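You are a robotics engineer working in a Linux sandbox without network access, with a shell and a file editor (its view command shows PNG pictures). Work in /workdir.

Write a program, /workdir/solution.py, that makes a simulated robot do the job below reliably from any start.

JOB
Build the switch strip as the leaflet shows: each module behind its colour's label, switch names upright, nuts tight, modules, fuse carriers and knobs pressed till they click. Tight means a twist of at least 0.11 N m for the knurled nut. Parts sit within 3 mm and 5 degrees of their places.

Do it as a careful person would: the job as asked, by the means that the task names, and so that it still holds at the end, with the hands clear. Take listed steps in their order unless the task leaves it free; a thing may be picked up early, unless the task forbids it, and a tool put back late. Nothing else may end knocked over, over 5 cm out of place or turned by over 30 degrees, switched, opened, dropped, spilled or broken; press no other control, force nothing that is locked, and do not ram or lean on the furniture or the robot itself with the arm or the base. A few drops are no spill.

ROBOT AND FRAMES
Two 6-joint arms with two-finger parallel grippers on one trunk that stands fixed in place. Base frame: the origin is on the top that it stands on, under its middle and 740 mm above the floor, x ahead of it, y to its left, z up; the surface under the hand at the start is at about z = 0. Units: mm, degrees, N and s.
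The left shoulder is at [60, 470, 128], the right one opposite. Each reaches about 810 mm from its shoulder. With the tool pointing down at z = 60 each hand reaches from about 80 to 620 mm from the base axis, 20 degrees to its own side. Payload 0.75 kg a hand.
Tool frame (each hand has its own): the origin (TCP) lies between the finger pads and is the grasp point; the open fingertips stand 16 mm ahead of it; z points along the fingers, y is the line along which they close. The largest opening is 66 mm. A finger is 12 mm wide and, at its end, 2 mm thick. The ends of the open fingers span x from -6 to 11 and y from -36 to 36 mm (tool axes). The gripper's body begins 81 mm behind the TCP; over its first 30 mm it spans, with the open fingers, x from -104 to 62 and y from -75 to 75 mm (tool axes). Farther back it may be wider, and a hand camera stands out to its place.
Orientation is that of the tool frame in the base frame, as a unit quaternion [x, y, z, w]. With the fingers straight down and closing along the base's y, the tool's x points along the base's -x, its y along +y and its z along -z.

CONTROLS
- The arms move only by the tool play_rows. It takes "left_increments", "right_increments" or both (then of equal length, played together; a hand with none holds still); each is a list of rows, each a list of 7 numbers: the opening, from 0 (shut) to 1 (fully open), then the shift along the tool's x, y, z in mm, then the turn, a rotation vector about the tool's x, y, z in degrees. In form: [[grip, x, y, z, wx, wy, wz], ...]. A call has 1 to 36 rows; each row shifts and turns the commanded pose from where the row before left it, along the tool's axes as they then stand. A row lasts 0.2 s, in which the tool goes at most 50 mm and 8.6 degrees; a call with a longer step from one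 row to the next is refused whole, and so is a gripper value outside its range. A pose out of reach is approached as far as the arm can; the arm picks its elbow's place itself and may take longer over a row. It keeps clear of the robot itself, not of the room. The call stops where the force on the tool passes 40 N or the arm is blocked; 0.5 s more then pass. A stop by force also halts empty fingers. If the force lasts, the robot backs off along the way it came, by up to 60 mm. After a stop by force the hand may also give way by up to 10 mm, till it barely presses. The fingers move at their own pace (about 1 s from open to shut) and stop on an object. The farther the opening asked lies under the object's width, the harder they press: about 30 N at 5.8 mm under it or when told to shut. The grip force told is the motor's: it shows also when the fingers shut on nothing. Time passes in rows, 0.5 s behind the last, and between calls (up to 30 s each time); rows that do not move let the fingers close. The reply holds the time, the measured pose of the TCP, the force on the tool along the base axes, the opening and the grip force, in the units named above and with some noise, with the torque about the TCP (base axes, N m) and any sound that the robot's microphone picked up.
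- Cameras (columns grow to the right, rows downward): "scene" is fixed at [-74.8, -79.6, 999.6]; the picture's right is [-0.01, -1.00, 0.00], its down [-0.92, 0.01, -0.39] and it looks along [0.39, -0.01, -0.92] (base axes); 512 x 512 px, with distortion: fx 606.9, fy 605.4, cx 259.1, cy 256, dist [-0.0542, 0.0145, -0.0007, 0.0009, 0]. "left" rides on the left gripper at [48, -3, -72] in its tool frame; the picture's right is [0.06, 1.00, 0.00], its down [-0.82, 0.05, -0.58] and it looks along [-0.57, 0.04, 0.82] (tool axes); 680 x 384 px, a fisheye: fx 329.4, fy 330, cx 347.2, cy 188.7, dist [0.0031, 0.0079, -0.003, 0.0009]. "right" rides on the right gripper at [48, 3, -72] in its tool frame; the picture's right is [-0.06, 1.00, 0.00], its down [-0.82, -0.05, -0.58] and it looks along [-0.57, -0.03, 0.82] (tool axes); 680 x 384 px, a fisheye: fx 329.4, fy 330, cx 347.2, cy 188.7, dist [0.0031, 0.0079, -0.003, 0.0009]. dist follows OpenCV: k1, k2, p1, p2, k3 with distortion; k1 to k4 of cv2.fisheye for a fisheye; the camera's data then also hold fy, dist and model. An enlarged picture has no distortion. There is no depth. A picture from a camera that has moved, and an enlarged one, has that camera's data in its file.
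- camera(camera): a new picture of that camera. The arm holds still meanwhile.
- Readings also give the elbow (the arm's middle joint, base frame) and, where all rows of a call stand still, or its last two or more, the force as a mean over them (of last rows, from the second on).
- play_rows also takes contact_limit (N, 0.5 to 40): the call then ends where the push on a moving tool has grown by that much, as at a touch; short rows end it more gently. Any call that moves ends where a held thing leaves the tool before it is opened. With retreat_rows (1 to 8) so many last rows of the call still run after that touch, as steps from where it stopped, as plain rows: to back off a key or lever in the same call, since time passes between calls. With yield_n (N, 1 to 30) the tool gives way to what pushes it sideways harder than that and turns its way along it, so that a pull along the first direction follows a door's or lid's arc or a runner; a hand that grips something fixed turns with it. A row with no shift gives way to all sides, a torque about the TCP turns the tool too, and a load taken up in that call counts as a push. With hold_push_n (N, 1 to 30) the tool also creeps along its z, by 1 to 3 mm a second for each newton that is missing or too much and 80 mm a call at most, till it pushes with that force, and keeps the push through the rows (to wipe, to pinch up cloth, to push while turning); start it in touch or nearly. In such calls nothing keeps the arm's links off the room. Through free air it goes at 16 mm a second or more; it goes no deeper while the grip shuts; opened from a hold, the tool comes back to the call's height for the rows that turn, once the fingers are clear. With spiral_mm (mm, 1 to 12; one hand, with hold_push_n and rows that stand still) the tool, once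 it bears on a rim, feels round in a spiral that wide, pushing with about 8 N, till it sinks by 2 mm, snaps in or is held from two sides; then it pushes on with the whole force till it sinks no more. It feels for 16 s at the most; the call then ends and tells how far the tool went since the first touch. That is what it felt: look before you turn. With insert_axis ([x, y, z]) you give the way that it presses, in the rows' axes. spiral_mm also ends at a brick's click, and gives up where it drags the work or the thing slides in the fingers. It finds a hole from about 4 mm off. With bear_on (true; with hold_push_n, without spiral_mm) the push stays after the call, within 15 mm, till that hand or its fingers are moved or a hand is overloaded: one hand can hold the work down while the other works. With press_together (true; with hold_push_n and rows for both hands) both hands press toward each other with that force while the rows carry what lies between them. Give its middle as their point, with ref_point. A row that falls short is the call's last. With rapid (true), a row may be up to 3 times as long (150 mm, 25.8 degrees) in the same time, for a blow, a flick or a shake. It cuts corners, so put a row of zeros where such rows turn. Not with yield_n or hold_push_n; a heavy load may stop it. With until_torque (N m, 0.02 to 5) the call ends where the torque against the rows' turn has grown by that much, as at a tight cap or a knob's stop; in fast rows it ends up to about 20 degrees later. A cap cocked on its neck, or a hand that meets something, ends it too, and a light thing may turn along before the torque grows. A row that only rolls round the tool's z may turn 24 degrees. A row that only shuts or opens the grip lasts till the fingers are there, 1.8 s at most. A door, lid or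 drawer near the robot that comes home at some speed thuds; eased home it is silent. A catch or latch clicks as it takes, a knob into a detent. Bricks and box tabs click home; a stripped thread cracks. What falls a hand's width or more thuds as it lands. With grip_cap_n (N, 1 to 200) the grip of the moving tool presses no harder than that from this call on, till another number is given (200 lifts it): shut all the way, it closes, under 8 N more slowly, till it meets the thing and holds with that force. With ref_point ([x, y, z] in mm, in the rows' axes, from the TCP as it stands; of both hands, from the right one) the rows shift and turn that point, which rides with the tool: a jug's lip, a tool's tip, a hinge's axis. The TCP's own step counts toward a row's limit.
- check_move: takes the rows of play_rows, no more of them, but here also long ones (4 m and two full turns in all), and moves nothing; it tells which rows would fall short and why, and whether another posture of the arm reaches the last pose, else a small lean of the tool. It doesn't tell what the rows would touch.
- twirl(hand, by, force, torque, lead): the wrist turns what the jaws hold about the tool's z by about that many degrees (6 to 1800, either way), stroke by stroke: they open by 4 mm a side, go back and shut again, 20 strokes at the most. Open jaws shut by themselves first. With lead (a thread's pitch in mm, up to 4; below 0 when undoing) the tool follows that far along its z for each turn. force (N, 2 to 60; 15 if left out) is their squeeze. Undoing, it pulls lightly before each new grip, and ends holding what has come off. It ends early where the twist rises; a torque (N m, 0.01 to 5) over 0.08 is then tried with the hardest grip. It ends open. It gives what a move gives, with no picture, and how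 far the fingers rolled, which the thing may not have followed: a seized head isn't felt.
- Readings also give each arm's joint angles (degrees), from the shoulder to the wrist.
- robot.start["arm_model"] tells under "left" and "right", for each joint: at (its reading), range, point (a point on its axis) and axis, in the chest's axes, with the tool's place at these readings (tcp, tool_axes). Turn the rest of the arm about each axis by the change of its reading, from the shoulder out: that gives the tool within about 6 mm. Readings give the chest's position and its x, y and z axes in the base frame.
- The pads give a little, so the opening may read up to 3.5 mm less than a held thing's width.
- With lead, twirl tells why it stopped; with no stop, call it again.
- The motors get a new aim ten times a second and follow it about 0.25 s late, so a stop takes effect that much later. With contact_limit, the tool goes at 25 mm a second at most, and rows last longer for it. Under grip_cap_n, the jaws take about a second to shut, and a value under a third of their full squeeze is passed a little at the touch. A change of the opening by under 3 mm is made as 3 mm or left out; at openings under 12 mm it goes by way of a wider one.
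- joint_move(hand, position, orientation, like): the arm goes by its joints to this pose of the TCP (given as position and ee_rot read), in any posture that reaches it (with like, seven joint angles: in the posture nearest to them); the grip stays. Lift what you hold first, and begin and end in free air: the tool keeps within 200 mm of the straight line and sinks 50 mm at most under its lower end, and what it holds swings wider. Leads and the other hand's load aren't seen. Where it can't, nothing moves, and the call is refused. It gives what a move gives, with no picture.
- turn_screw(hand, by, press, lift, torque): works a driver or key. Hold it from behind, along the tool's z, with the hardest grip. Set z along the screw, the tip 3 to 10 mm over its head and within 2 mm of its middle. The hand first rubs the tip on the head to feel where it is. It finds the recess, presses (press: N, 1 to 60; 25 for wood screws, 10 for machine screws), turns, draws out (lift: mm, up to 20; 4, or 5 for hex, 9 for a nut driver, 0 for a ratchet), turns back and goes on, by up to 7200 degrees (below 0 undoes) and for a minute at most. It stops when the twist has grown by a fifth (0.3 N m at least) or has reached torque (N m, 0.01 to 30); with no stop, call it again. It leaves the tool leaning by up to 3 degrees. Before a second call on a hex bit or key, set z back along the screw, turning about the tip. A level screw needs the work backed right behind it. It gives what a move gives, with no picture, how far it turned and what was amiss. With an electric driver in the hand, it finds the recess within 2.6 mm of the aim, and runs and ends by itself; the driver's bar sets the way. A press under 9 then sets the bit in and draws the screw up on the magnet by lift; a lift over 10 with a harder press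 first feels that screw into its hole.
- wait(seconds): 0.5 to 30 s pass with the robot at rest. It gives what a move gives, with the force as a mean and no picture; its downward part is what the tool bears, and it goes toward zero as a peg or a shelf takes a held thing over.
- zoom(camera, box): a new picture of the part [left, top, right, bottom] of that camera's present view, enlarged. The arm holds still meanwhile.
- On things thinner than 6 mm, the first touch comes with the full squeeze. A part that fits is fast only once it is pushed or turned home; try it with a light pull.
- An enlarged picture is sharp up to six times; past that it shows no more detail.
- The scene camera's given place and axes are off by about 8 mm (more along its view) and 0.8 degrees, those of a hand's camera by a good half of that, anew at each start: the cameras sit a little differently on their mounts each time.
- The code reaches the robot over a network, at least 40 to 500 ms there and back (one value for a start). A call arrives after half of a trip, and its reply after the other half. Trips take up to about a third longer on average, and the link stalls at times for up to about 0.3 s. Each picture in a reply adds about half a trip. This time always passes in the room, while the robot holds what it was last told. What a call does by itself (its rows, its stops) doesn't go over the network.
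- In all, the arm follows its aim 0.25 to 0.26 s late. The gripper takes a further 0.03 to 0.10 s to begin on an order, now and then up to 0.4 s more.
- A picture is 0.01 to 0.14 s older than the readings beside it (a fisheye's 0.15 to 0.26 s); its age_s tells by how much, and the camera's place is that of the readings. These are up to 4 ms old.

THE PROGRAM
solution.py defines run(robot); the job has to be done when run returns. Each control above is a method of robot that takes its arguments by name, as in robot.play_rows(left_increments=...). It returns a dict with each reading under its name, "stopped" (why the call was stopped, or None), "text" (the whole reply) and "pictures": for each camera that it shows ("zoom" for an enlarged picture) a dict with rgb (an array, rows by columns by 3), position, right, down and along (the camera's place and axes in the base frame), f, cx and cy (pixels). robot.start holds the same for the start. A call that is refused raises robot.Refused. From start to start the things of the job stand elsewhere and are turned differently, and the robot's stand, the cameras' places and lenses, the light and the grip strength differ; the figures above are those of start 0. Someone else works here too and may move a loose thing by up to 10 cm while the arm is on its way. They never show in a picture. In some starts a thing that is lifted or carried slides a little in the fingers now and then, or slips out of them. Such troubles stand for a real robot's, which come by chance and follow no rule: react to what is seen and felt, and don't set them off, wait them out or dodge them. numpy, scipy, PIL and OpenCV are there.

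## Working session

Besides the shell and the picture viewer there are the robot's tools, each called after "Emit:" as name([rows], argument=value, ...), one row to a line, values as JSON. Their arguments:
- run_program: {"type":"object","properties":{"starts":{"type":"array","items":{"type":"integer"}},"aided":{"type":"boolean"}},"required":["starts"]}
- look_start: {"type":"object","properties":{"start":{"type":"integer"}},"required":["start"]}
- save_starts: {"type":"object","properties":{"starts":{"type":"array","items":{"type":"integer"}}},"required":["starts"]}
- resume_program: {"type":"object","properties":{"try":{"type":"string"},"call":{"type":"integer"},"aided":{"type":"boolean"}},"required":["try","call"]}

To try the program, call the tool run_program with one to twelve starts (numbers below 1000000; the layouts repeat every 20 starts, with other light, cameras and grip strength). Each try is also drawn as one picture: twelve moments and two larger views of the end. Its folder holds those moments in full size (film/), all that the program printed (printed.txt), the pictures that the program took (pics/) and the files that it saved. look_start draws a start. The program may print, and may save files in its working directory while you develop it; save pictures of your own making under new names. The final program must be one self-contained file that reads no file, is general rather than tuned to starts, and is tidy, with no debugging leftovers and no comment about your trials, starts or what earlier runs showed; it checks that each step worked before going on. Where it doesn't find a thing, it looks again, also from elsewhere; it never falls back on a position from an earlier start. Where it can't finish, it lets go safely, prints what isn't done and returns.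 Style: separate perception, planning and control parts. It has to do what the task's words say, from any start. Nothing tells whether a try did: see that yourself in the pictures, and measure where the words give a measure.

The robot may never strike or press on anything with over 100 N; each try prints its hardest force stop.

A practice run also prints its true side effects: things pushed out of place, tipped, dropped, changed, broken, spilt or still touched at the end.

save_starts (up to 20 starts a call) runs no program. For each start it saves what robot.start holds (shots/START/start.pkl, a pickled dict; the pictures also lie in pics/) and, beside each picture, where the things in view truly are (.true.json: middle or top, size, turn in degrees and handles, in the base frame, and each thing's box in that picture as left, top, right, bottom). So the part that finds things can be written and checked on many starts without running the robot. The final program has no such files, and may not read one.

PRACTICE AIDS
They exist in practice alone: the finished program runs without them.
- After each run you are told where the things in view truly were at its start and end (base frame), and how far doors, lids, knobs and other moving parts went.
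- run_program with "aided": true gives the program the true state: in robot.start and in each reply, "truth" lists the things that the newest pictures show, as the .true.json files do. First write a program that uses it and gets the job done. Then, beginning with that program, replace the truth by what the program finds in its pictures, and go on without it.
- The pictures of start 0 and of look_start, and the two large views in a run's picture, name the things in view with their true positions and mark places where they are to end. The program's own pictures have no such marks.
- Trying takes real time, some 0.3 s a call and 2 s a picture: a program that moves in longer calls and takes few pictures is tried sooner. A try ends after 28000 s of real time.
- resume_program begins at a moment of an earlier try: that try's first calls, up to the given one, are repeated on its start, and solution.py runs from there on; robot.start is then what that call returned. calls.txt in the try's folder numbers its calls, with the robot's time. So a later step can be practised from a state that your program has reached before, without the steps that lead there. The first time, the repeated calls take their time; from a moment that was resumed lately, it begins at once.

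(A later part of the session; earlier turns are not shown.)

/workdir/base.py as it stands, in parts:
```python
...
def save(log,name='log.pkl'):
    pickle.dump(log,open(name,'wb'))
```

Emit:
run_program(starts=[244,228,248,249,250,251,252,253,254,255,256,257])

```text
start 244: the program ran to its end; ended at 3057 s after 1114 calls; force stops 3, the hardest at 40 N; side effects: none; picture: runs/068_start244/film.png
truly, at the start (base frame, mm): brass fascia middle [368.0, -152.0, 7.0], turned -90.0 degrees; red switch module middle [328.0, -454.0, 20.0], turned -116.0 degrees; yellow switch module middle [290.0, 80.0, 20.0], turned -52.0 degrees; blue switch module middle [211.0, 111.0, 20.0], turned -99.0 degrees; green switch module middle [188.0, 9.0, 20.0], turned -102.0 degrees; white pilot lamp middle [81.0, -310.0, 12.0], turned 49.0 degrees; orange fuse holder middle [353.0, 265.0, 12.0], turned 87.0 degrees; brown fuse holder middle [221.0, -426.0, 12.0], turned 9.0 degrees; black dimmer module middle [338.0, -373.0, 30.0], turned -115.0 degrees; teal dimmer module middle [389.0, 163.0, 30.0], turned -74.0 degrees; orange fuse carrier middle [215.0, -335.0, 14.0], turned -66.0 degrees; brown fuse carrier middle [113.0, -154.0, 6.0], turned 82.0 degrees; knurled nut middle [230.0, -44.0, 5.0], turned -68.0 degrees; knurled nut middle [201.0, -196.0, 5.0], turned -97.0 degrees; dimmer knob middle [252.0, -192.0, 9.0], turned -138.0 degrees; dimmer knob middle [163.0, -106.0, 9.0], turned 128.0 degrees
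truly, at the end (base frame, mm): brass fascia middle [300.0, -150.0, 37.0], turned -90.0 degrees; red switch module middle [300.0, -66.0, 28.0], turned -90.0 degrees; yellow switch module middle [300.0, -94.0, 28.0], turned -90.0 degrees; blue switch module middle [300.0, -206.0, 28.0], turned -89.0 degrees; green switch module middle [300.0, -234.0, 28.0], turned -90.0 degrees; white pilot lamp middle [300.0, -150.0, 28.0], turned 90.0 degrees; orange fuse holder middle [300.0, -122.0, 26.0], turned -90.0 degrees; brown fuse holder middle [300.0, -178.0, 26.0], turned 90.0 degrees; black dimmer module middle [300.0, -20.0, 38.0], turned -90.0 degrees; teal dimmer module middle [300.0, -280.0, 38.0], turned 89.0 degrees; orange fuse carrier middle [300.0, -122.0, 42.0], turned -91.0 degrees; brown fuse carrier middle [300.0, -178.0, 41.0], turned -89.0 degrees; knurled nut middle [300.0, -20.0, 48.0], turned -146.0 degrees; knurled nut middle [300.0, -280.0, 48.0], turned -120.0 degrees; dimmer knob middle [300.0, -20.0, 66.0], turned 69.0 degrees; dimmer knob middle [300.0, -280.0, 66.0], turned -44.0 degrees
red switch at -84 mm: it is no longer where it was
brass fascia at +0 mm: stopped in row 10 (right hand): the held thing left the tool; the commanded pose is now the measured one
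brown fuse carrier at +28 mm: stopped in row 3 (right hand): the held thing left the tool; the commanded pose is now the measured one
brown fuse carrier at +28 mm: stopped in row 3 (right hand): the held thing left the tool; the commanded pose is now the measured one
brown fuse carrier at +28 mm: stopped in row 9 (right hand): the held thing left the tool; the commanded pose is now the measured one
brown fuse carrier at +28 mm: stopped in row 9 (right hand): the held thing left the tool; the commanded pose is now the measured one
brown fuse carrier at +28 mm: stopped in row 9 (right hand): the held thing left the tool; the commanded pose is now the measured one
brown fuse carrier at +28 mm: stopped in row 9 (right hand): the held thing left the tool; the commanded pose is now the measured one
brown fuse carrier at +28 mm: stopped in row 9 (right hand): the held thing left the tool; the commanded pose is now the measured one
brown fuse carrier at +28 mm: stopped in row 9 (right hand): the held thing left the tool; the commanded pose is now the measured one
The switch strip is built.

start 228: the program ran to its end; ended at 2005 s after 887 calls; force stops 0; side effects: none; picture: runs/068_start228/film.png
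truly, at the start (base frame, mm): brass fascia middle [412.0, -386.0, 7.0], turned -88.0 degrees; red switch module middle [232.0, -458.0, 20.0], turned -66.0 degrees; yellow switch module middle [373.0, -16.0, 12.0], turned 108.0 degrees; blue switch module middle [168.0, 110.0, 20.0], turned -120.0 degrees; green switch module middle [308.0, 81.0, 12.0], turned 22.0 degrees; white pilot lamp middle [99.0, -236.0, 12.0], turned -136.0 degrees; orange fuse holder middle [400.0, 148.0, 12.0], turned -17.0 degrees; brown fuse holder middle [83.0, -155.0, 12.0], turned -177.0 degrees; black dimmer module middle [187.0, -364.0, 30.0], turned -74.0 degrees; teal dimmer module middle [272.0, 166.0, 30.0], turned -65.0 degrees; orange fuse carrier middle [240.0, -351.0, 14.0], turned -93.0 degrees; brown fuse carrier middle [215.0, -229.0, 14.0], turned -65.0 degrees; knurled nut middle [353.0, -91.0, 5.0], turned -78.0 degrees; knurled nut middle [197.0, -88.0, 5.0], turned -66.0 degrees; dimmer knob middle [361.0, -168.0, 9.0], turned 179.0 degrees; dimmer knob middle [210.0, -180.0, 9.0], turned -92.0 degrees
truly, at the end (base frame, mm): brass fascia middle [300.0, -150.0, 37.0], turned 90.0 degrees; red switch module middle [300.0, -66.0, 28.0], turned -90.0 degrees; yellow switch module middle [300.0, -94.0, 28.0], turned -90.0 degrees; blue switch module middle [300.0, -206.0, 28.0], turned -90.0 degrees; green switch module middle [300.0, -234.0, 28.0], turned -90.0 degrees; white pilot lamp middle [300.0, -150.0, 28.0], turned 90.0 degrees; orange fuse holder middle [300.0, -122.0, 26.0], turned 90.0 degrees; brown fuse holder middle [300.0, -178.0, 26.0], turned 90.0 degrees; black dimmer module middle [300.0, -20.0, 38.0], turned -90.0 degrees; teal dimmer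 module middle [300.0, -280.0, 38.0], turned -90.0 degrees; orange fuse carrier middle [300.0, -122.0, 41.0], turned -88.0 degrees; brown fuse carrier middle [300.0, -178.0, 42.0], turned -90.0 degrees; knurled nut middle [300.0, -280.0, 49.0], turned 92.0 degrees; knurled nut middle [300.0, -20.0, 49.0], turned 120.0 degrees; dimmer knob middle [300.0, -280.0, 66.0], turned -107.0 degrees; dimmer knob middle [300.0, -20.0, 66.0], turned 89.0 degrees
brass fascia at +0 mm: stopped in row 6 (right hand): the held thing left the tool; the commanded pose is now the measured one
The switch strip is built.

start 248: the program ran to its end; ended at 2134 s after 866 calls; force stops 0; side effects: none; picture: runs/068_start248/film.png
truly, at the start (base frame, mm): brass fascia middle [412.0, -386.0, 7.0], turned -88.0 degrees; red switch module middle [232.0, -458.0, 20.0], turned -66.0 degrees; yellow switch module middle [373.0, -16.0, 12.0], turned 108.0 degrees; blue switch module middle [168.0, 110.0, 20.0], turned -120.0 degrees; green switch module middle [308.0, 81.0, 12.0], turned 22.0 degrees; white pilot lamp middle [99.0, -236.0, 12.0], turned -136.0 degrees; orange fuse holder middle [400.0, 148.0, 12.0], turned -17.0 degrees; brown fuse holder middle [83.0, -155.0, 12.0], turned -177.0 degrees; black dimmer module middle [187.0, -364.0, 30.0], turned -74.0 degrees; teal dimmer module middle [272.0, 166.0, 30.0], turned -65.0 degrees; orange fuse carrier middle [240.0, -351.0, 14.0], turned -93.0 degrees; brown fuse carrier middle [215.0, -229.0, 14.0], turned -65.0 degrees; knurled nut middle [353.0, -91.0, 5.0], turned -78.0 degrees; knurled nut middle [197.0, -88.0, 5.0], turned -66.0 degrees; dimmer knob middle [361.0, -168.0, 9.0], turned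 179.0 degrees; dimmer knob middle [210.0, -180.0, 9.0], turned -92.0 degrees
truly, at the end (base frame, mm): brass fascia middle [300.0, -150.0, 37.0], turned -90.0 degrees; red switch module middle [300.0, -66.0, 28.0], turned -90.0 degrees; yellow switch module middle [300.0, -94.0, 28.0], turned -90.0 degrees; blue switch module middle [300.0, -206.0, 28.0], turned -90.0 degrees; green switch module middle [300.0, -234.0, 28.0], turned -90.0 degrees; white pilot lamp middle [300.0, -150.0, 28.0], turned -91.0 degrees; orange fuse holder middle [300.0, -122.0, 26.0], turned 90.0 degrees; brown fuse holder middle [300.0, -178.0, 26.0], turned -90.0 degrees; teal dimmer module middle [300.0, -280.0, 38.0], turned 90.0 degrees; orange fuse carrier middle [300.0, -122.0, 42.0], turned -89.0 degrees; brown fuse carrier middle [300.0, -178.0, 42.0], turned -90.0 degrees; knurled nut middle [300.0, -20.0, 49.0], turned 61.0 degrees; knurled nut middle [300.0, -280.0, 48.0], turned -82.0 degrees; dimmer knob middle [300.0, -280.0, 66.0], turned -161.0 degrees; dimmer knob middle [300.0, -20.0, 66.0], turned 173.0 degrees
The switch strip is built.

start 249: the program ran to its end; ended at 2113 s after 853 calls; force stops 0; side effects: none; picture: runs/068_start249/film.png
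truly, at the start (base frame, mm): brass fascia middle [389.0, -220.0, 7.0], turned 93.0 degrees; red switch module middle [297.0, -328.0, 20.0], turned -67.0 degrees; yellow switch module middle [375.0, 37.0, 20.0], turned -55.0 degrees; blue switch module middle [135.0, 78.0, 20.0], turned -113.0 degrees; green switch module middle [207.0, 63.0, 12.0], turned -32.0 degrees; white pilot lamp middle [169.0, -336.0, 12.0], turned 173.0 degrees; orange fuse holder middle [355.0, 126.0, 12.0], turned 26.0 degrees; brown fuse holder middle [229.0, -470.0, 12.0], turned 67.0 degrees; black dimmer module middle [232.0, -320.0, 30.0], turned -105.0 degrees; teal dimmer module middle [292.0, 174.0, 30.0], turned -117.0 degrees; orange fuse carrier middle [127.0, -165.0, 6.0], turned 96.0 degrees; brown fuse carrier middle [226.0, -261.0, 14.0], turned -68.0 degrees; knurled nut middle [193.0, -12.0, 5.0], turned -73.0 degrees; knurled nut middle [244.0, -47.0, 5.0], turned 73.0 degrees; dimmer knob middle [241.0, -127.0, 9.0], turned -78.0 degrees; dimmer knob middle [161.0, -113.0, 9.0], turned -109.0 degrees
truly, at the end (base frame, mm): brass fascia middle [300.0, -101.0, 37.0], turned 90.0 degrees; red switch module middle [300.0, -16.0, 29.0], turned -90.0 degrees; yellow switch module middle [300.0, -44.0, 29.0], turned -90.0 degrees; blue switch module middle [300.0, -156.0, 28.0], turned -91.0 degrees; green switch module middle [300.0, -184.0, 28.0], turned -90.0 degrees; white pilot lamp middle [300.0, -100.0, 28.0], turned 90.0 degrees; orange fuse holder middle [300.0, -72.0, 26.0], turned -90.0 degrees; brown fuse holder middle [300.0, -128.0, 26.0], turned 90.0 degrees; black dimmer module middle [300.0, 30.0, 38.0], turned 89.0 degrees; teal dimmer module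 middle [300.0, -230.0, 38.0], turned 90.0 degrees; orange fuse carrier middle [300.0, -72.0, 42.0], turned -89.0 degrees; brown fuse carrier middle [300.0, -128.0, 42.0], turned -88.0 degrees; knurled nut middle [300.0, -230.0, 48.0], turned 63.0 degrees; knurled nut middle [300.0, 30.0, 49.0], turned 178.0 degrees; dimmer knob middle [300.0, -230.0, 66.0], turned 99.0 degrees; dimmer knob middle [300.0, 30.0, 66.0], turned 70.0 degrees
The switch strip is built.

start 250: the program ran to its end; ended at 1882 s after 815 calls; force stops 0; side effects: none; picture: runs/068_start250/film.png
truly, at the start (base frame, mm): brass fascia middle [382.0, -158.0, 7.0], turned 83.0 degrees; red switch module middle [191.0, -370.0, 20.0], turned -78.0 degrees; yellow switch module middle [442.0, 79.0, 20.0], turned -110.0 degrees; blue switch module middle [278.0, 232.0, 20.0], turned -119.0 degrees; green switch module middle [226.0, 54.0, 20.0], turned -61.0 degrees; white pilot lamp middle [64.0, -208.0, 12.0], turned -167.0 degrees; orange fuse holder middle [322.0, 297.0, 12.0], turned -172.0 degrees; brown fuse holder middle [106.0, 40.0, 12.0], turned -141.0 degrees; black dimmer module middle [250.0, -372.0, 30.0], turned -101.0 degrees; teal dimmer module middle [328.0, 178.0, 30.0], turned -88.0 degrees; orange fuse carrier middle [256.0, -284.0, 6.0], turned -9.0 degrees; brown fuse carrier middle [180.0, -181.0, 14.0], turned -103.0 degrees; knurled nut middle [148.0, -129.0, 5.0], turned -88.0 degrees; knurled nut middle [256.0, -73.0, 5.0], turned -60.0 degrees; dimmer knob middle [208.0, -127.0, 9.0], turned -163.0 degrees; dimmer knob middle [165.0, -74.0, 9.0], turned -114.0 degrees
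truly, at the end (base frame, mm): brass fascia middle [299.0, -100.0, 37.0], turned 90.0 degrees; red switch module middle [300.0, -16.0, 28.0], turned -90.0 degrees; yellow switch module middle [300.0, -44.0, 28.0], turned -90.0 degrees; blue switch module middle [300.0, -156.0, 28.0], turned -90.0 degrees; green switch module middle [300.0, -184.0, 28.0], turned -89.0 degrees; white pilot lamp middle [300.0, -100.0, 28.0], turned -89.0 degrees; orange fuse holder middle [300.0, -72.0, 26.0], turned -90.0 degrees; brown fuse holder middle [300.0, -128.0, 26.0], turned 90.0 degrees; black dimmer module middle [300.0, 30.0, 38.0], turned -91.0 degrees; teal dimmer module middle [300.0, -230.0, 38.0], turned 90.0 degrees; orange fuse carrier middle [300.0, -72.0, 42.0], turned -90.0 degrees; brown fuse carrier middle [300.0, -128.0, 41.0], turned -90.0 degrees; knurled nut middle [300.0, 30.0, 49.0], turned 122.0 degrees; knurled nut middle [300.0, -230.0, 48.0], turned 136.0 degrees; dimmer knob middle [300.0, -230.0, 66.0], turned -42.0 degrees; dimmer knob middle [300.0, 30.0, 66.0], turned 34.0 degrees
The switch strip is built.

start 251: the program ran to its end; ended at 2339 s after 891 calls; force stops 0; side effects: none; picture: runs/068_start251/film.png
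truly, at the start (base frame, mm): brass fascia middle [467.0, -112.0, 7.0], turned 86.0 degrees; red switch module middle [369.0, -331.0, 20.0], turned -115.0 degrees; yellow switch module middle [414.0, 87.0, 20.0], turned -61.0 degrees; blue switch module middle [140.0, 127.0, 12.0], turned -111.0 degrees; green switch module middle [233.0, 88.0, 12.0], turned 42.0 degrees; white pilot lamp middle [170.0, -167.0, 12.0], turned 140.0 degrees; orange fuse holder middle [507.0, 143.0, 12.0], turned -125.0 degrees; brown fuse holder middle [105.0, -317.0, 12.0], turned 144.0 degrees; black dimmer module middle [282.0, -350.0, 30.0], turned -67.0 degrees; teal dimmer module middle [362.0, 200.0, 30.0], turned -101.0 degrees; orange fuse carrier middle [275.0, -282.0, 14.0], turned -63.0 degrees; brown fuse carrier middle [280.0, -73.0, 14.0], turned -83.0 degrees; knurled nut middle [260.0, 15.0, 5.0], turned -92.0 degrees; knurled nut middle [301.0, -13.0, 5.0], turned -88.0 degrees; dimmer knob middle [232.0, -99.0, 9.0], turned -103.0 degrees; dimmer knob middle [299.0, -154.0, 9.0], turned -95.0 degrees
truly, at the end (base frame, mm): brass fascia middle [350.0, -100.0, 37.0], turned 90.0 degrees; red switch module middle [350.0, -16.0, 28.0], turned -90.0 degrees; yellow switch module middle [350.0, -44.0, 28.0], turned -90.0 degrees; blue switch module middle [350.0, -156.0, 28.0], turned -90.0 degrees; green switch module middle [350.0, -184.0, 28.0], turned -90.0 degrees; white pilot lamp middle [350.0, -100.0, 28.0], turned 89.0 degrees; orange fuse holder middle [350.0, -72.0, 26.0], turned -90.0 degrees; brown fuse holder middle [350.0, -128.0, 26.0], turned 90.0 degrees; teal dimmer module middle [350.0, -230.0, 38.0], turned 90.0 degrees; orange fuse carrier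 middle [350.0, -72.0, 42.0], turned -90.0 degrees; brown fuse carrier middle [350.0, -128.0, 42.0], turned -90.0 degrees; knurled nut middle [350.0, 30.0, 50.0], turned -92.0 degrees; knurled nut middle [350.0, -230.0, 48.0], turned 168.0 degrees; dimmer knob middle [350.0, 30.0, 66.0], turned -3.0 degrees; dimmer knob middle [350.0, -230.0, 66.0], turned 139.0 degrees
The switch strip is built.

start 252: the program ran to its end; ended at 2239 s after 887 calls; force stops 0; side effects: none; picture: runs/068_start252/film.png
truly, at the start (base frame, mm): brass fascia middle [448.0, 63.0, 7.0], turned -85.0 degrees; red switch module middle [325.0, -261.0, 20.0], turned -81.0 degrees; yellow switch module middle [237.0, 225.0, 20.0], turned -78.0 degrees; blue switch module middle [268.0, 333.0, 20.0], turned -94.0 degrees; green switch module middle [199.0, 143.0, 20.0], turned -68.0 degrees; white pilot lamp middle [184.0, -50.0, 12.0], turned -33.0 degrees; orange fuse holder middle [107.0, 49.0, 12.0], turned 141.0 degrees; brown fuse holder middle [496.0, -410.0, 12.0], turned 108.0 degrees; black dimmer module middle [125.0, -282.0, 12.0], turned 162.0 degrees; teal dimmer module middle [403.0, 312.0, 12.0], turned 75.0 degrees; orange fuse carrier middle [327.0, -196.0, 14.0], turned -106.0 degrees; brown fuse carrier middle [240.0, -99.0, 14.0], turned -89.0 degrees; knurled nut middle [213.0, 68.0, 5.0], turned -57.0 degrees; knurled nut middle [256.0, 21.0, 5.0], turned -130.0 degrees; dimmer knob middle [276.0, -52.0, 9.0], turned -82.0 degrees; dimmer knob middle [302.0, 39.0, 9.0], turned -92.0 degrees
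truly, at the end (base frame, mm): brass fascia middle [350.0, 0.0, 37.0], turned -90.0 degrees; red switch module middle [350.0, 84.0, 28.0], turned -90.0 degrees; yellow switch module middle [350.0, 56.0, 28.0], turned -90.0 degrees; blue switch module middle [350.0, -56.0, 28.0], turned -90.0 degrees; green switch module middle [350.0, -84.0, 28.0], turned -90.0 degrees; white pilot lamp middle [350.0, 0.0, 28.0], turned 89.0 degrees; orange fuse holder middle [350.0, 28.0, 26.0], turned 90.0 degrees; brown fuse holder middle [350.0, -28.0, 26.0], turned 90.0 degrees; teal dimmer module middle [350.0, -130.0, 38.0], turned -90.0 degrees; orange fuse carrier middle [350.0, 28.0, 42.0], turned -91.0 degrees; brown fuse carrier middle [350.0, -28.0, 42.0], turned -89.0 degrees; knurled nut middle [350.0, 130.0, 48.0], turned -86.0 degrees; knurled nut middle [350.0, -130.0, 48.0], turned 17.0 degrees; dimmer knob middle [350.0, 130.0, 66.0], turned 51.0 degrees; dimmer knob middle [350.0, -130.0, 66.0], turned -178.0 degrees
green switch at +84 mm: it is no longer where it was
brass knob at -130 mm: stopped in row 7 (left hand): the held thing left the tool; the commanded pose is now the measured one
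The switch strip is built.

start 253: the program ran to its end; ended at 2067 s after 895 calls; force stops 0; side effects: none; picture: runs/068_start253/film.png
truly, at the start (base frame, mm): brass fascia middle [410.0, -136.0, 7.0], turned -92.0 degrees; red switch module middle [343.0, -414.0, 20.0], turned -118.0 degrees; yellow switch module middle [345.0, 104.0, 12.0], turned -118.0 degrees; blue switch module middle [150.0, 178.0, 20.0], turned -115.0 degrees; green switch module middle [245.0, 84.0, 20.0], turned -107.0 degrees; white pilot lamp middle [120.0, -190.0, 12.0], turned -152.0 degrees; orange fuse holder middle [441.0, 152.0, 12.0], turned 57.0 degrees; brown fuse holder middle [379.0, -340.0, 12.0], turned -18.0 degrees; black dimmer module middle [232.0, -303.0, 30.0], turned -118.0 degrees; teal dimmer module middle [342.0, 174.0, 12.0], turned -164.0 degrees; orange fuse carrier middle [202.0, -218.0, 6.0], turned -38.0 degrees; brown fuse carrier middle [194.0, -88.0, 14.0], turned -106.0 degrees; knurled nut middle [225.0, -135.0, 5.0], turned -103.0 degrees; knurled nut middle [262.0, -90.0, 5.0], turned -108.0 degrees; dimmer knob middle [305.0, -215.0, 9.0], turned -85.0 degrees; dimmer knob middle [274.0, -138.0, 9.0], turned -69.0 degrees
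truly, at the end (base frame, mm): brass fascia middle [349.0, -100.0, 37.0], turned 90.0 degrees; red switch module middle [350.0, -16.0, 28.0], turned -90.0 degrees; yellow switch module middle [350.0, -44.0, 28.0], turned -90.0 degrees; blue switch module middle [350.0, -156.0, 28.0], turned -90.0 degrees; green switch module middle [350.0, -184.0, 28.0], turned -90.0 degrees; white pilot lamp middle [350.0, -100.0, 28.0], turned -91.0 degrees; orange fuse holder middle [350.0, -72.0, 26.0], turned 90.0 degrees; brown fuse holder middle [350.0, -128.0, 26.0], turned -90.0 degrees; black dimmer module middle [350.0, 30.0, 38.0], turned -89.0 degrees; teal dimmer module middle [350.0, -230.0, 38.0], turned -91.0 degrees; orange fuse carrier middle [350.0, -72.0, 42.0], turned -91.0 degrees; brown fuse carrier middle [350.0, -128.0, 42.0], turned -90.0 degrees; knurled nut middle [350.0, 30.0, 49.0], turned 17.0 degrees; knurled nut middle [350.0, -230.0, 48.0], turned 160.0 degrees; dimmer knob middle [350.0, -230.0, 66.0], turned 171.0 degrees; dimmer knob middle [350.0, 30.0, 66.0], turned 41.0 degrees
The switch strip is built.

start 254: the program ran to its end; ended at 1915 s after 846 calls; force stops 0; side effects: none; picture: runs/068_start254/film.png
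truly, at the start (base frame, mm): brass fascia middle [393.0, 94.0, 7.0], turned -83.0 degrees; red switch module middle [392.0, -421.0, 20.0], turned -123.0 degrees; yellow switch module middle [279.0, 137.0, 20.0], turned -90.0 degrees; blue switch module middle [118.0, 85.0, 20.0], turned -112.0 degrees; green switch module middle [220.0, 43.0, 20.0], turned -123.0 degrees; white pilot lamp middle [455.0, -311.0, 12.0], turned 19.0 degrees; orange fuse holder middle [222.0, 196.0, 12.0], turned -177.0 degrees; brown fuse holder middle [431.0, -240.0, 12.0], turned 84.0 degrees; black dimmer module middle [228.0, -404.0, 30.0], turned -99.0 degrees; teal dimmer module middle [282.0, 201.0, 30.0], turned -85.0 degrees; orange fuse carrier middle [154.0, -259.0, 6.0], turned 29.0 degrees; brown fuse carrier middle [121.0, -126.0, 14.0], turned -77.0 degrees; knurled nut middle [340.0, -123.0, 5.0], turned -69.0 degrees; knurled nut middle [219.0, -13.0, 5.0], turned -129.0 degrees; dimmer knob middle [175.0, -120.0, 9.0], turned -104.0 degrees; dimmer knob middle [168.0, -33.0, 9.0], turned 76.0 degrees
truly, at the end (base frame, mm): brass fascia middle [300.0, -100.0, 37.0], turned 90.0 degrees; red switch module middle [300.0, -16.0, 28.0], turned -90.0 degrees; yellow switch module middle [300.0, -44.0, 28.0], turned -90.0 degrees; blue switch module middle [300.0, -156.0, 28.0], turned -90.0 degrees; green switch module middle [300.0, -184.0, 28.0], turned -90.0 degrees; white pilot lamp middle [300.0, -100.0, 28.0], turned -90.0 degrees; orange fuse holder middle [300.0, -72.0, 26.0], turned 91.0 degrees; brown fuse holder middle [300.0, -128.0, 26.0], turned -90.0 degrees; teal dimmer module middle [300.0, -230.0, 38.0], turned 89.0 degrees; orange fuse carrier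 middle [300.0, -72.0, 41.0], turned -90.0 degrees; brown fuse carrier middle [300.0, -128.0, 42.0], turned -90.0 degrees; knurled nut middle [300.0, -230.0, 48.0], turned -173.0 degrees; knurled nut middle [300.0, 30.0, 48.0], turned 85.0 degrees; dimmer knob middle [300.0, -230.0, 66.0], turned 73.0 degrees; dimmer knob middle [300.0, 30.0, 66.0], turned 16.0 degrees
The switch strip is built.

start 255: the program ran to its end; ended at 1951 s after 857 calls; force stops 0; side effects: none; picture: runs/068_start255/film.png
truly, at the start (base frame, mm): brass fascia middle [447.0, -73.0, 7.0], turned 94.0 degrees; red switch module middle [436.0, -341.0, 20.0], turned -107.0 degrees; yellow switch module middle [252.0, 138.0, 20.0], turned -117.0 degrees; blue switch module middle [361.0, 142.0, 20.0], turned -107.0 degrees; green switch module middle [156.0, -24.0, 20.0], turned -87.0 degrees; white pilot lamp middle [190.0, -335.0, 12.0], turned 173.0 degrees; orange fuse holder middle [136.0, 193.0, 12.0], turned 169.0 degrees; brown fuse holder middle [133.0, -240.0, 12.0], turned -50.0 degrees; black dimmer module middle [283.0, -364.0, 30.0], turned -54.0 degrees; teal dimmer module middle [391.0, 244.0, 12.0], turned 111.0 degrees; orange fuse carrier middle [174.0, -116.0, 14.0], turned -106.0 degrees; brown fuse carrier middle [264.0, -212.0, 6.0], turned 43.0 degrees; knurled nut middle [297.0, -27.0, 5.0], turned -108.0 degrees; knurled nut middle [249.0, -49.0, 5.0], turned 76.0 degrees; dimmer knob middle [265.0, -148.0, 9.0], turned -112.0 degrees; dimmer knob middle [219.0, 0.0, 9.0], turned -170.0 degrees
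truly, at the end (base frame, mm): brass fascia middle [350.0, -100.0, 37.0], turned 90.0 degrees; red switch module middle [350.0, -16.0, 28.0], turned -90.0 degrees; yellow switch module middle [350.0, -44.0, 28.0], turned -90.0 degrees; blue switch module middle [350.0, -156.0, 28.0], turned -90.0 degrees; green switch module middle [350.0, -184.0, 29.0], turned -90.0 degrees; white pilot lamp middle [350.0, -100.0, 28.0], turned 89.0 degrees; orange fuse holder middle [350.0, -72.0, 26.0], turned -90.0 degrees; brown fuse holder middle [350.0, -128.0, 26.0], turned 90.0 degrees; teal dimmer module middle [350.0, -230.0, 38.0], turned -90.0 degrees; orange fuse carrier middle [350.0, -72.0, 42.0], turned -90.0 degrees; brown fuse carrier middle [350.0, -128.0, 41.0], turned -90.0 degrees; knurled nut middle [350.0, -230.0, 49.0], turned 101.0 degrees; knurled nut middle [350.0, 30.0, 48.0], turned -81.0 degrees; dimmer knob middle [350.0, -230.0, 66.0], turned 81.0 degrees; dimmer knob middle [350.0, 30.0, 66.0], turned 1.0 degrees
The switch strip is built.

start 256: the program ran to its end; ended at 2235 s after 982 calls; force stops 0; side effects: none; picture: runs/068_start256/film.png
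truly, at the start (base frame, mm): brass fascia middle [405.0, 43.0, 7.0], turned -79.0 degrees; red switch module middle [341.0, -256.0, 20.0], turned -126.0 degrees; yellow switch module middle [294.0, 214.0, 20.0], turned -102.0 degrees; blue switch module middle [118.0, 120.0, 12.0], turned -95.0 degrees; green switch module middle [113.0, 5.0, 20.0], turned -103.0 degrees; white pilot lamp middle [238.0, -420.0, 12.0], turned -100.0 degrees; orange fuse holder middle [210.0, 100.0, 12.0], turned 164.0 degrees; brown fuse holder middle [136.0, -352.0, 12.0], turned 62.0 degrees; black dimmer module middle [277.0, -272.0, 30.0], turned -113.0 degrees; teal dimmer module middle [355.0, 239.0, 30.0], turned -82.0 degrees; orange fuse carrier middle [61.0, -150.0, 6.0], turned 105.0 degrees; brown fuse carrier middle [189.0, -194.0, 6.0], turned -49.0 degrees; knurled nut middle [221.0, 44.0, 5.0], turned -77.0 degrees; knurled nut middle [208.0, -49.0, 5.0], turned -161.0 degrees; dimmer knob middle [239.0, -99.0, 9.0], turned -105.0 degrees; dimmer knob middle [134.0, -115.0, 9.0], turned 93.0 degrees
truly, at the end (base frame, mm): brass fascia middle [300.0, -50.0, 37.0], turned 90.0 degrees; red switch module middle [300.0, 34.0, 28.0], turned -90.0 degrees; yellow switch module middle [300.0, 6.0, 28.0], turned -90.0 degrees; blue switch module middle [300.0, -106.0, 28.0], turned -90.0 degrees; green switch module middle [300.0, -134.0, 29.0], turned -90.0 degrees; white pilot lamp middle [300.0, -50.0, 28.0], turned -90.0 degrees; orange fuse holder middle [300.0, -22.0, 26.0], turned 90.0 degrees; brown fuse holder middle [300.0, -78.0, 26.0], turned -90.0 degrees; black dimmer module middle [300.0, 80.0, 38.0], turned -91.0 degrees; teal dimmer module middle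 [300.0, -180.0, 38.0], turned -90.0 degrees; orange fuse carrier middle [300.0, -22.0, 41.0], turned -90.0 degrees; brown fuse carrier middle [300.0, -78.0, 41.0], turned -90.0 degrees; knurled nut middle [300.0, -180.0, 48.0], turned 103.0 degrees; knurled nut middle [300.0, 80.0, 48.0], turned 94.0 degrees; dimmer knob middle [300.0, 80.0, 66.0], turned -55.0 degrees; dimmer knob middle [300.0, -180.0, 66.0], turned 139.0 degrees
The switch strip is built.

start 257: the program ran to its end; ended at 2148 s after 915 calls; force stops 0; side effects: none; picture: runs/068_start257/film.png
truly, at the start (base frame, mm): brass fascia middle [377.0, 59.0, 7.0], turned -91.0 degrees; red switch module middle [212.0, -161.0, 12.0], turned 132.0 degrees; yellow switch module middle [340.0, 284.0, 12.0], turned -38.0 degrees; blue switch module middle [224.0, 327.0, 20.0], turned -123.0 degrees; green switch module middle [87.0, 105.0, 12.0], turned 27.0 degrees; white pilot lamp middle [279.0, -247.0, 12.0], turned 134.0 degrees; orange fuse holder middle [196.0, 218.0, 12.0], turned -22.0 degrees; brown fuse holder middle [94.0, -323.0, 12.0], turned -111.0 degrees; black dimmer module middle [78.0, -223.0, 30.0], turned -92.0 degrees; teal dimmer module middle [344.0, 368.0, 30.0], turned -54.0 degrees; orange fuse carrier middle [350.0, -156.0, 14.0], turned -106.0 degrees; brown fuse carrier middle [223.0, -55.0, 6.0], turned 135.0 degrees; knurled nut middle [145.0, 81.0, 5.0], turned -76.0 degrees; knurled nut middle [201.0, 123.0, 5.0], turned -105.0 degrees; dimmer knob middle [207.0, 8.0, 9.0], turned 74.0 degrees; dimmer knob middle [151.0, 33.0, 9.0], turned -68.0 degrees
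truly, at the end (base frame, mm): brass fascia middle [300.0, 50.0, 37.0], turned -90.0 degrees; red switch module middle [300.0, 134.0, 28.0], turned -90.0 degrees; yellow switch module middle [300.0, 106.0, 28.0], turned -90.0 degrees; blue switch module middle [300.0, -6.0, 28.0], turned -90.0 degrees; green switch module middle [300.0, -34.0, 28.0], turned -89.0 degrees; white pilot lamp middle [300.0, 50.0, 28.0], turned -91.0 degrees; orange fuse holder middle [300.0, 78.0, 26.0], turned -91.0 degrees; brown fuse holder middle [300.0, 22.0, 26.0], turned -89.0 degrees; teal dimmer module middle [300.0, -80.0, 38.0], turned -90.0 degrees; orange fuse carrier middle [300.0, 78.0, 42.0], turned -90.0 degrees; brown fuse carrier middle [300.0, 22.0, 42.0], turned -90.0 degrees; knurled nut middle [300.0, 180.0, 49.0], turned -95.0 degrees; knurled nut middle [300.0, -80.0, 48.0], turned -157.0 degrees; dimmer knob middle [300.0, 180.0, 66.0], turned 45.0 degrees; dimmer knob middle [300.0, -80.0, 66.0], turned -42.0 degrees
steel nut at +130 mm: stopped in row 8 (left hand): the held thing left the tool; the commanded pose is now the measured one
brass knob at +130 mm: stopped in row 3 (right hand): the held thing left the tool; the commanded pose is now the measured one
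brass knob at +130 mm: no free way
The switch strip is built.
```

```bash
cd /workdir
python3 -m tmp.lf3 068; cat > tmp/mz.py <<'E'
"""montage of the zooms of a clean run between two calls: RUN a b [W]"""
import json,glob,sys
from PIL import Image, ImageDraw
r,a,b=sys.argv[1],int(sys.argv[2]),int(sys.argv[3]); W=int(sys.argv[4]) if len(sys.argv)>4 else 200
calls=[l.split() for l in open(f'runs/{r}/calls.txt')]
zooms=[(int(c[0]),float(c[1])) for c in calls if c[3]=='zoom']
fs=sorted(glob.glob(f'runs/{r}/pics/*zoom*.json'),key=lambda f:int(f.split('/')[-1].split('_')[0]))
sel=[(n,t,f) for (n,t),f in zip(zooms,fs) if a<=n<=b]; K=1600//W
im=Image.new('RGB',(W*K,W*((len(sel)+K-1)//K)))
for k,(n,t,f) in enumerate(sel):
    p=Image.open(f.replace('.json','.png')).convert('RGB'); p.thumbnail((W,W)); ImageDraw.Draw(p).text((2,2),f'{n} {t:.0f} '+str([round(x) for x in json.load(open(f))['position']]),fill=(255,0,0)); im.paste(p,(k%K*W,k//K*W))
im.save('tmp/m.png')
E
python3 tmp/mz.py 068_start244 600 900; awk '{d=$2-p; p=$2} $1>600 {printf "%s%s:%.0f ", ($4=="zoom"?"Z":""),$1,d} END {print ""}' runs/068_start251/calls.txt | tr ' ' '\n' | awk -F: '$2>=4 || /Z/' | tr '\n' ' '
```

```text
068/228:0.2  068/244:1.6  068/248:0.3  068/249:0.2  068/250:0.2  068/251:0.2  068/252:0.1  068/253:0.3  068/254:0.2  068/255:0.2  068/256:0.3  068/257:0.0
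610:6 611:8 Z613:0 619:8 Z621:0 625:4 630:6 636:8 638:4 645:9 647:4 652:12 654:4 660:10 662:4 667:12 669:4 673:12 675:4 680:11 682:4 690:9 702:7 703:7 Z704:0 712:5 Z713:0 717:4 718:8 723:8 730:13 732:4 738:12 740:4 745:12 747:4 751:14 753:4 759:14 761:4 765:12 767:4 773:13 775:4 780:10 789:10 Z790:0 797:4 Z798:0 805:4 Z806:0 807:9 Z808:0 816:8 Z817:0 824:4 Z825:0 826:7 827:8 Z828:0 836:8 837:4 Z838:0 843:4 859:5 Z860:0 861:8 862:7 Z863:0 871:6 Z872:0 877:18 891:7 
```

View /workdir/tmp/m.png

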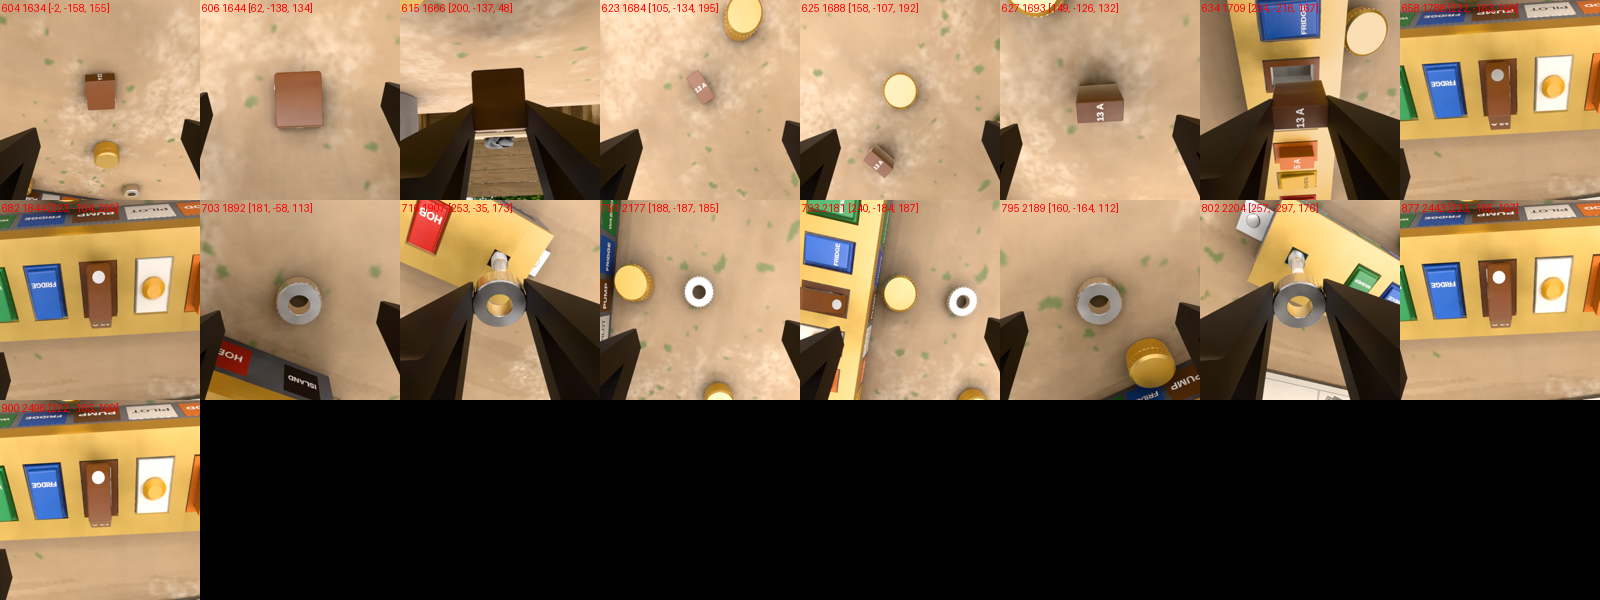

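```bash
cd /workdir && ls && wc -l src/*.py
```

```text
__pycache__
base.py
build.sh
dims.py
e0.py
e1.py
e2.py
e3.py
e4.py
e5.py
e6.py
e7.py
e8.py
e9.py
e_common.py
final.py
lib.py
mont.py
pics
runs
shots
solution.py
src
start0
tmp
vis.py
   200 src/a_geometry.py
   172 src/b_kit.py
   710 src/c_perception.py
   151 src/d_arm.py
    67 src/dev.py
   424 src/e_plan.py
   673 src/f_control.py
   158 src/g_job.py
  2555 total
```

```bash
cd /workdir && cat src/g_job.py
```

```text
# ======================================================================================================
# The job
# ======================================================================================================

class Job:
    """Fills the seats in the leaflet's order. One that keeps giving trouble waits for the rest of its step."""

    TRIES, ROUNDS = 3, 3

    def __init__(self, robot):
        self.world = World()
        self.traffic = Traffic(robot, self.world)
        self.lookout = Lookout(self.world, self.traffic)
        self.fitter = Fitter(self.world, self.traffic)
        self.steps = []
        self.last_seen = {}     # for each seat: where its part was last known to be
        self.fitting = {}       # for each seat: the move by which its part was brought to it
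        self.shunned = []       # moves that have just failed

    def find(self, seat):
        """The thing for a seat, as a close look shows it."""
        world = self.world
        while (thing := world.thing_for(seat)) and not thing.checked:
            self.last_seen[seat] = thing.middle
            self.lookout.inspect(thing)
        if thing is None:
            log('search', seat)
            self.lookout.search(seat, self.last_seen.get(seat, world.strip[:3, 3]))
            thing = world.thing_for(seat)
        if thing is None:
            raise Interrupted("it is nowhere to be seen")
        reading = thing.read_as(seat)
        thing.readings.sort(key=lambda one: one is not reading)
        return thing

    def plan(self, seat, thing):
        """The next move with a thing, or None. Neighbours that seem to be in its way get a close look first."""
        world = self.world
        while thing in world.things:
            scene = self.traffic.arms, Terrain(world, thing), seat.kind, thing.readings[0].pose
            move = plan_move(*scene, world.strip @ seat.place, self.shunned)
            if move is None and len(self.shunned) <= self.TRIES:
                move = plan_rescue(*scene, self.shunned)
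            doubtful = [other for other in world.things
                        if not other.checked and norm(other.middle - thing.middle) < (70 if move else 150)]
            if not doubtful:
                return move
            self.lookout.inspect(doubtful[0])
        raise Interrupted("it is no longer where it was")

    def fill(self, seat):
        """Brings a part into its seat, by way of the table if it has to be stood up, turned or passed on."""
        for _ in range(7):
            thing = self.find(seat)
            move = self.plan(seat, thing)
            thing.checked = False
            self.last_seen[seat] = thing.middle
            if move is None:
                self.shunned.clear()
                self.fitter.shove(thing)
                continue
            say(f'== {seat} {"fit" if move.is_final else "stage"} {move.cost:.1f}', move.arm, thing.middle, move.target[:3, 3], 'pitch %.0f' % (np.arccos(np.clip(-(move.source @ move.grasp.tool)[2, 2], -1, 1)) / DEG))
            self.shunned.append(move)
            self.fitter.take(move, thing, seat.colour)
            if move.is_final:
                self.fitting[seat] = move
                self.fitter.fit(move, seat)
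            else:
                self.fitter.put_down(move.arm, move.target)
            self.shunned.clear()
            if seat.filled:
                return
        raise Interrupted("it does not come to stand as it should")

    def take_stock(self, seat):
        """Sees whether a seat's part is in it, and takes out one that sits too high."""
        move, place = self.fitting[seat], self.lookout.look_into(seat)
        seat.height = None if place is None else max(offset(move.target, place)[2], 0)
        if seat.filled and seat.height > seat.lodged + 1.5:
            self.fitter.take_out(move, seat)

    def fasten(self, seat):
        """Presses a part till it clicks, tightens a nut, or sees that the fascia lies flat."""
        if seat.kind is FASCIA:
            self.take_stock(seat)
            if not seat.filled:
                raise Interrupted("it does not lie flat")
        elif seat.kind is NUT:
            if not self.fitter.tighten(seat):
                raise Interrupted("it does not come tight")
        elif not self.fitter.press_home(self.fitting[seat], seat):
            # Only the right part, the right way up, clicks: this one needs another look.
            self.fitter.take_out(self.fitting[seat], seat)
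            raise Interrupted("it does not click")
        seat.fast, seat.height = True, 0.0

    def complete(self, seat):
        if seat in self.fitting:
            self.take_stock(seat)
        if not seat.filled:
            self.fill(seat)
        self.fasten(seat)

    def recover(self):
        for arm in list(self.traffic.out):
            for _ in range(4):
                with contextlib.suppress(Interrupted):
                    self.fitter.recover(arm)
                    break

    def attempt(self, seat):
        for arm in self.traffic.arms:
            arm.sounds = ""
        try:
            self.complete(seat)
        except Interrupted as reason:
            print(f"{seat}: {reason}")
            log('!!!!', seat, reason)
            self.recover()

    def survey(self):
        for _ in range(3):
            try:
                return self.lookout.open_up()
            except Interrupted as reason:
                print(f"survey: {reason}")
                self.recover()
        return []

    def build(self):
        self.steps = self.survey()
        for step in self.steps[:LAST_STEP]:
            for seat in step * self.ROUNDS:
                for _ in range(self.TRIES):
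                    if not seat.fast:
                        checkpoint(self)
                        self.attempt(seat)
            if not all(seat.fast for seat in step):
                break
        checkpoint(self)

    def finish(self):
        """Puts down what is still held, parks both arms with open hands and tells what is left to do."""
        self.recover()
        for arm in self.traffic.arms:
            with contextlib.suppress(Interrupted):
                self.traffic.park(arm)
        left = [str(seat) for step in self.steps for seat in step if not seat.fast] if self.steps else ["everything"]
        print("Not done: " + ", ".join(left) if left else "The switch strip is built.")


def run(robot):
    job = Job(robot)
    restore(job)
    try:
        job.build()
    finally:
        job.finish()
```

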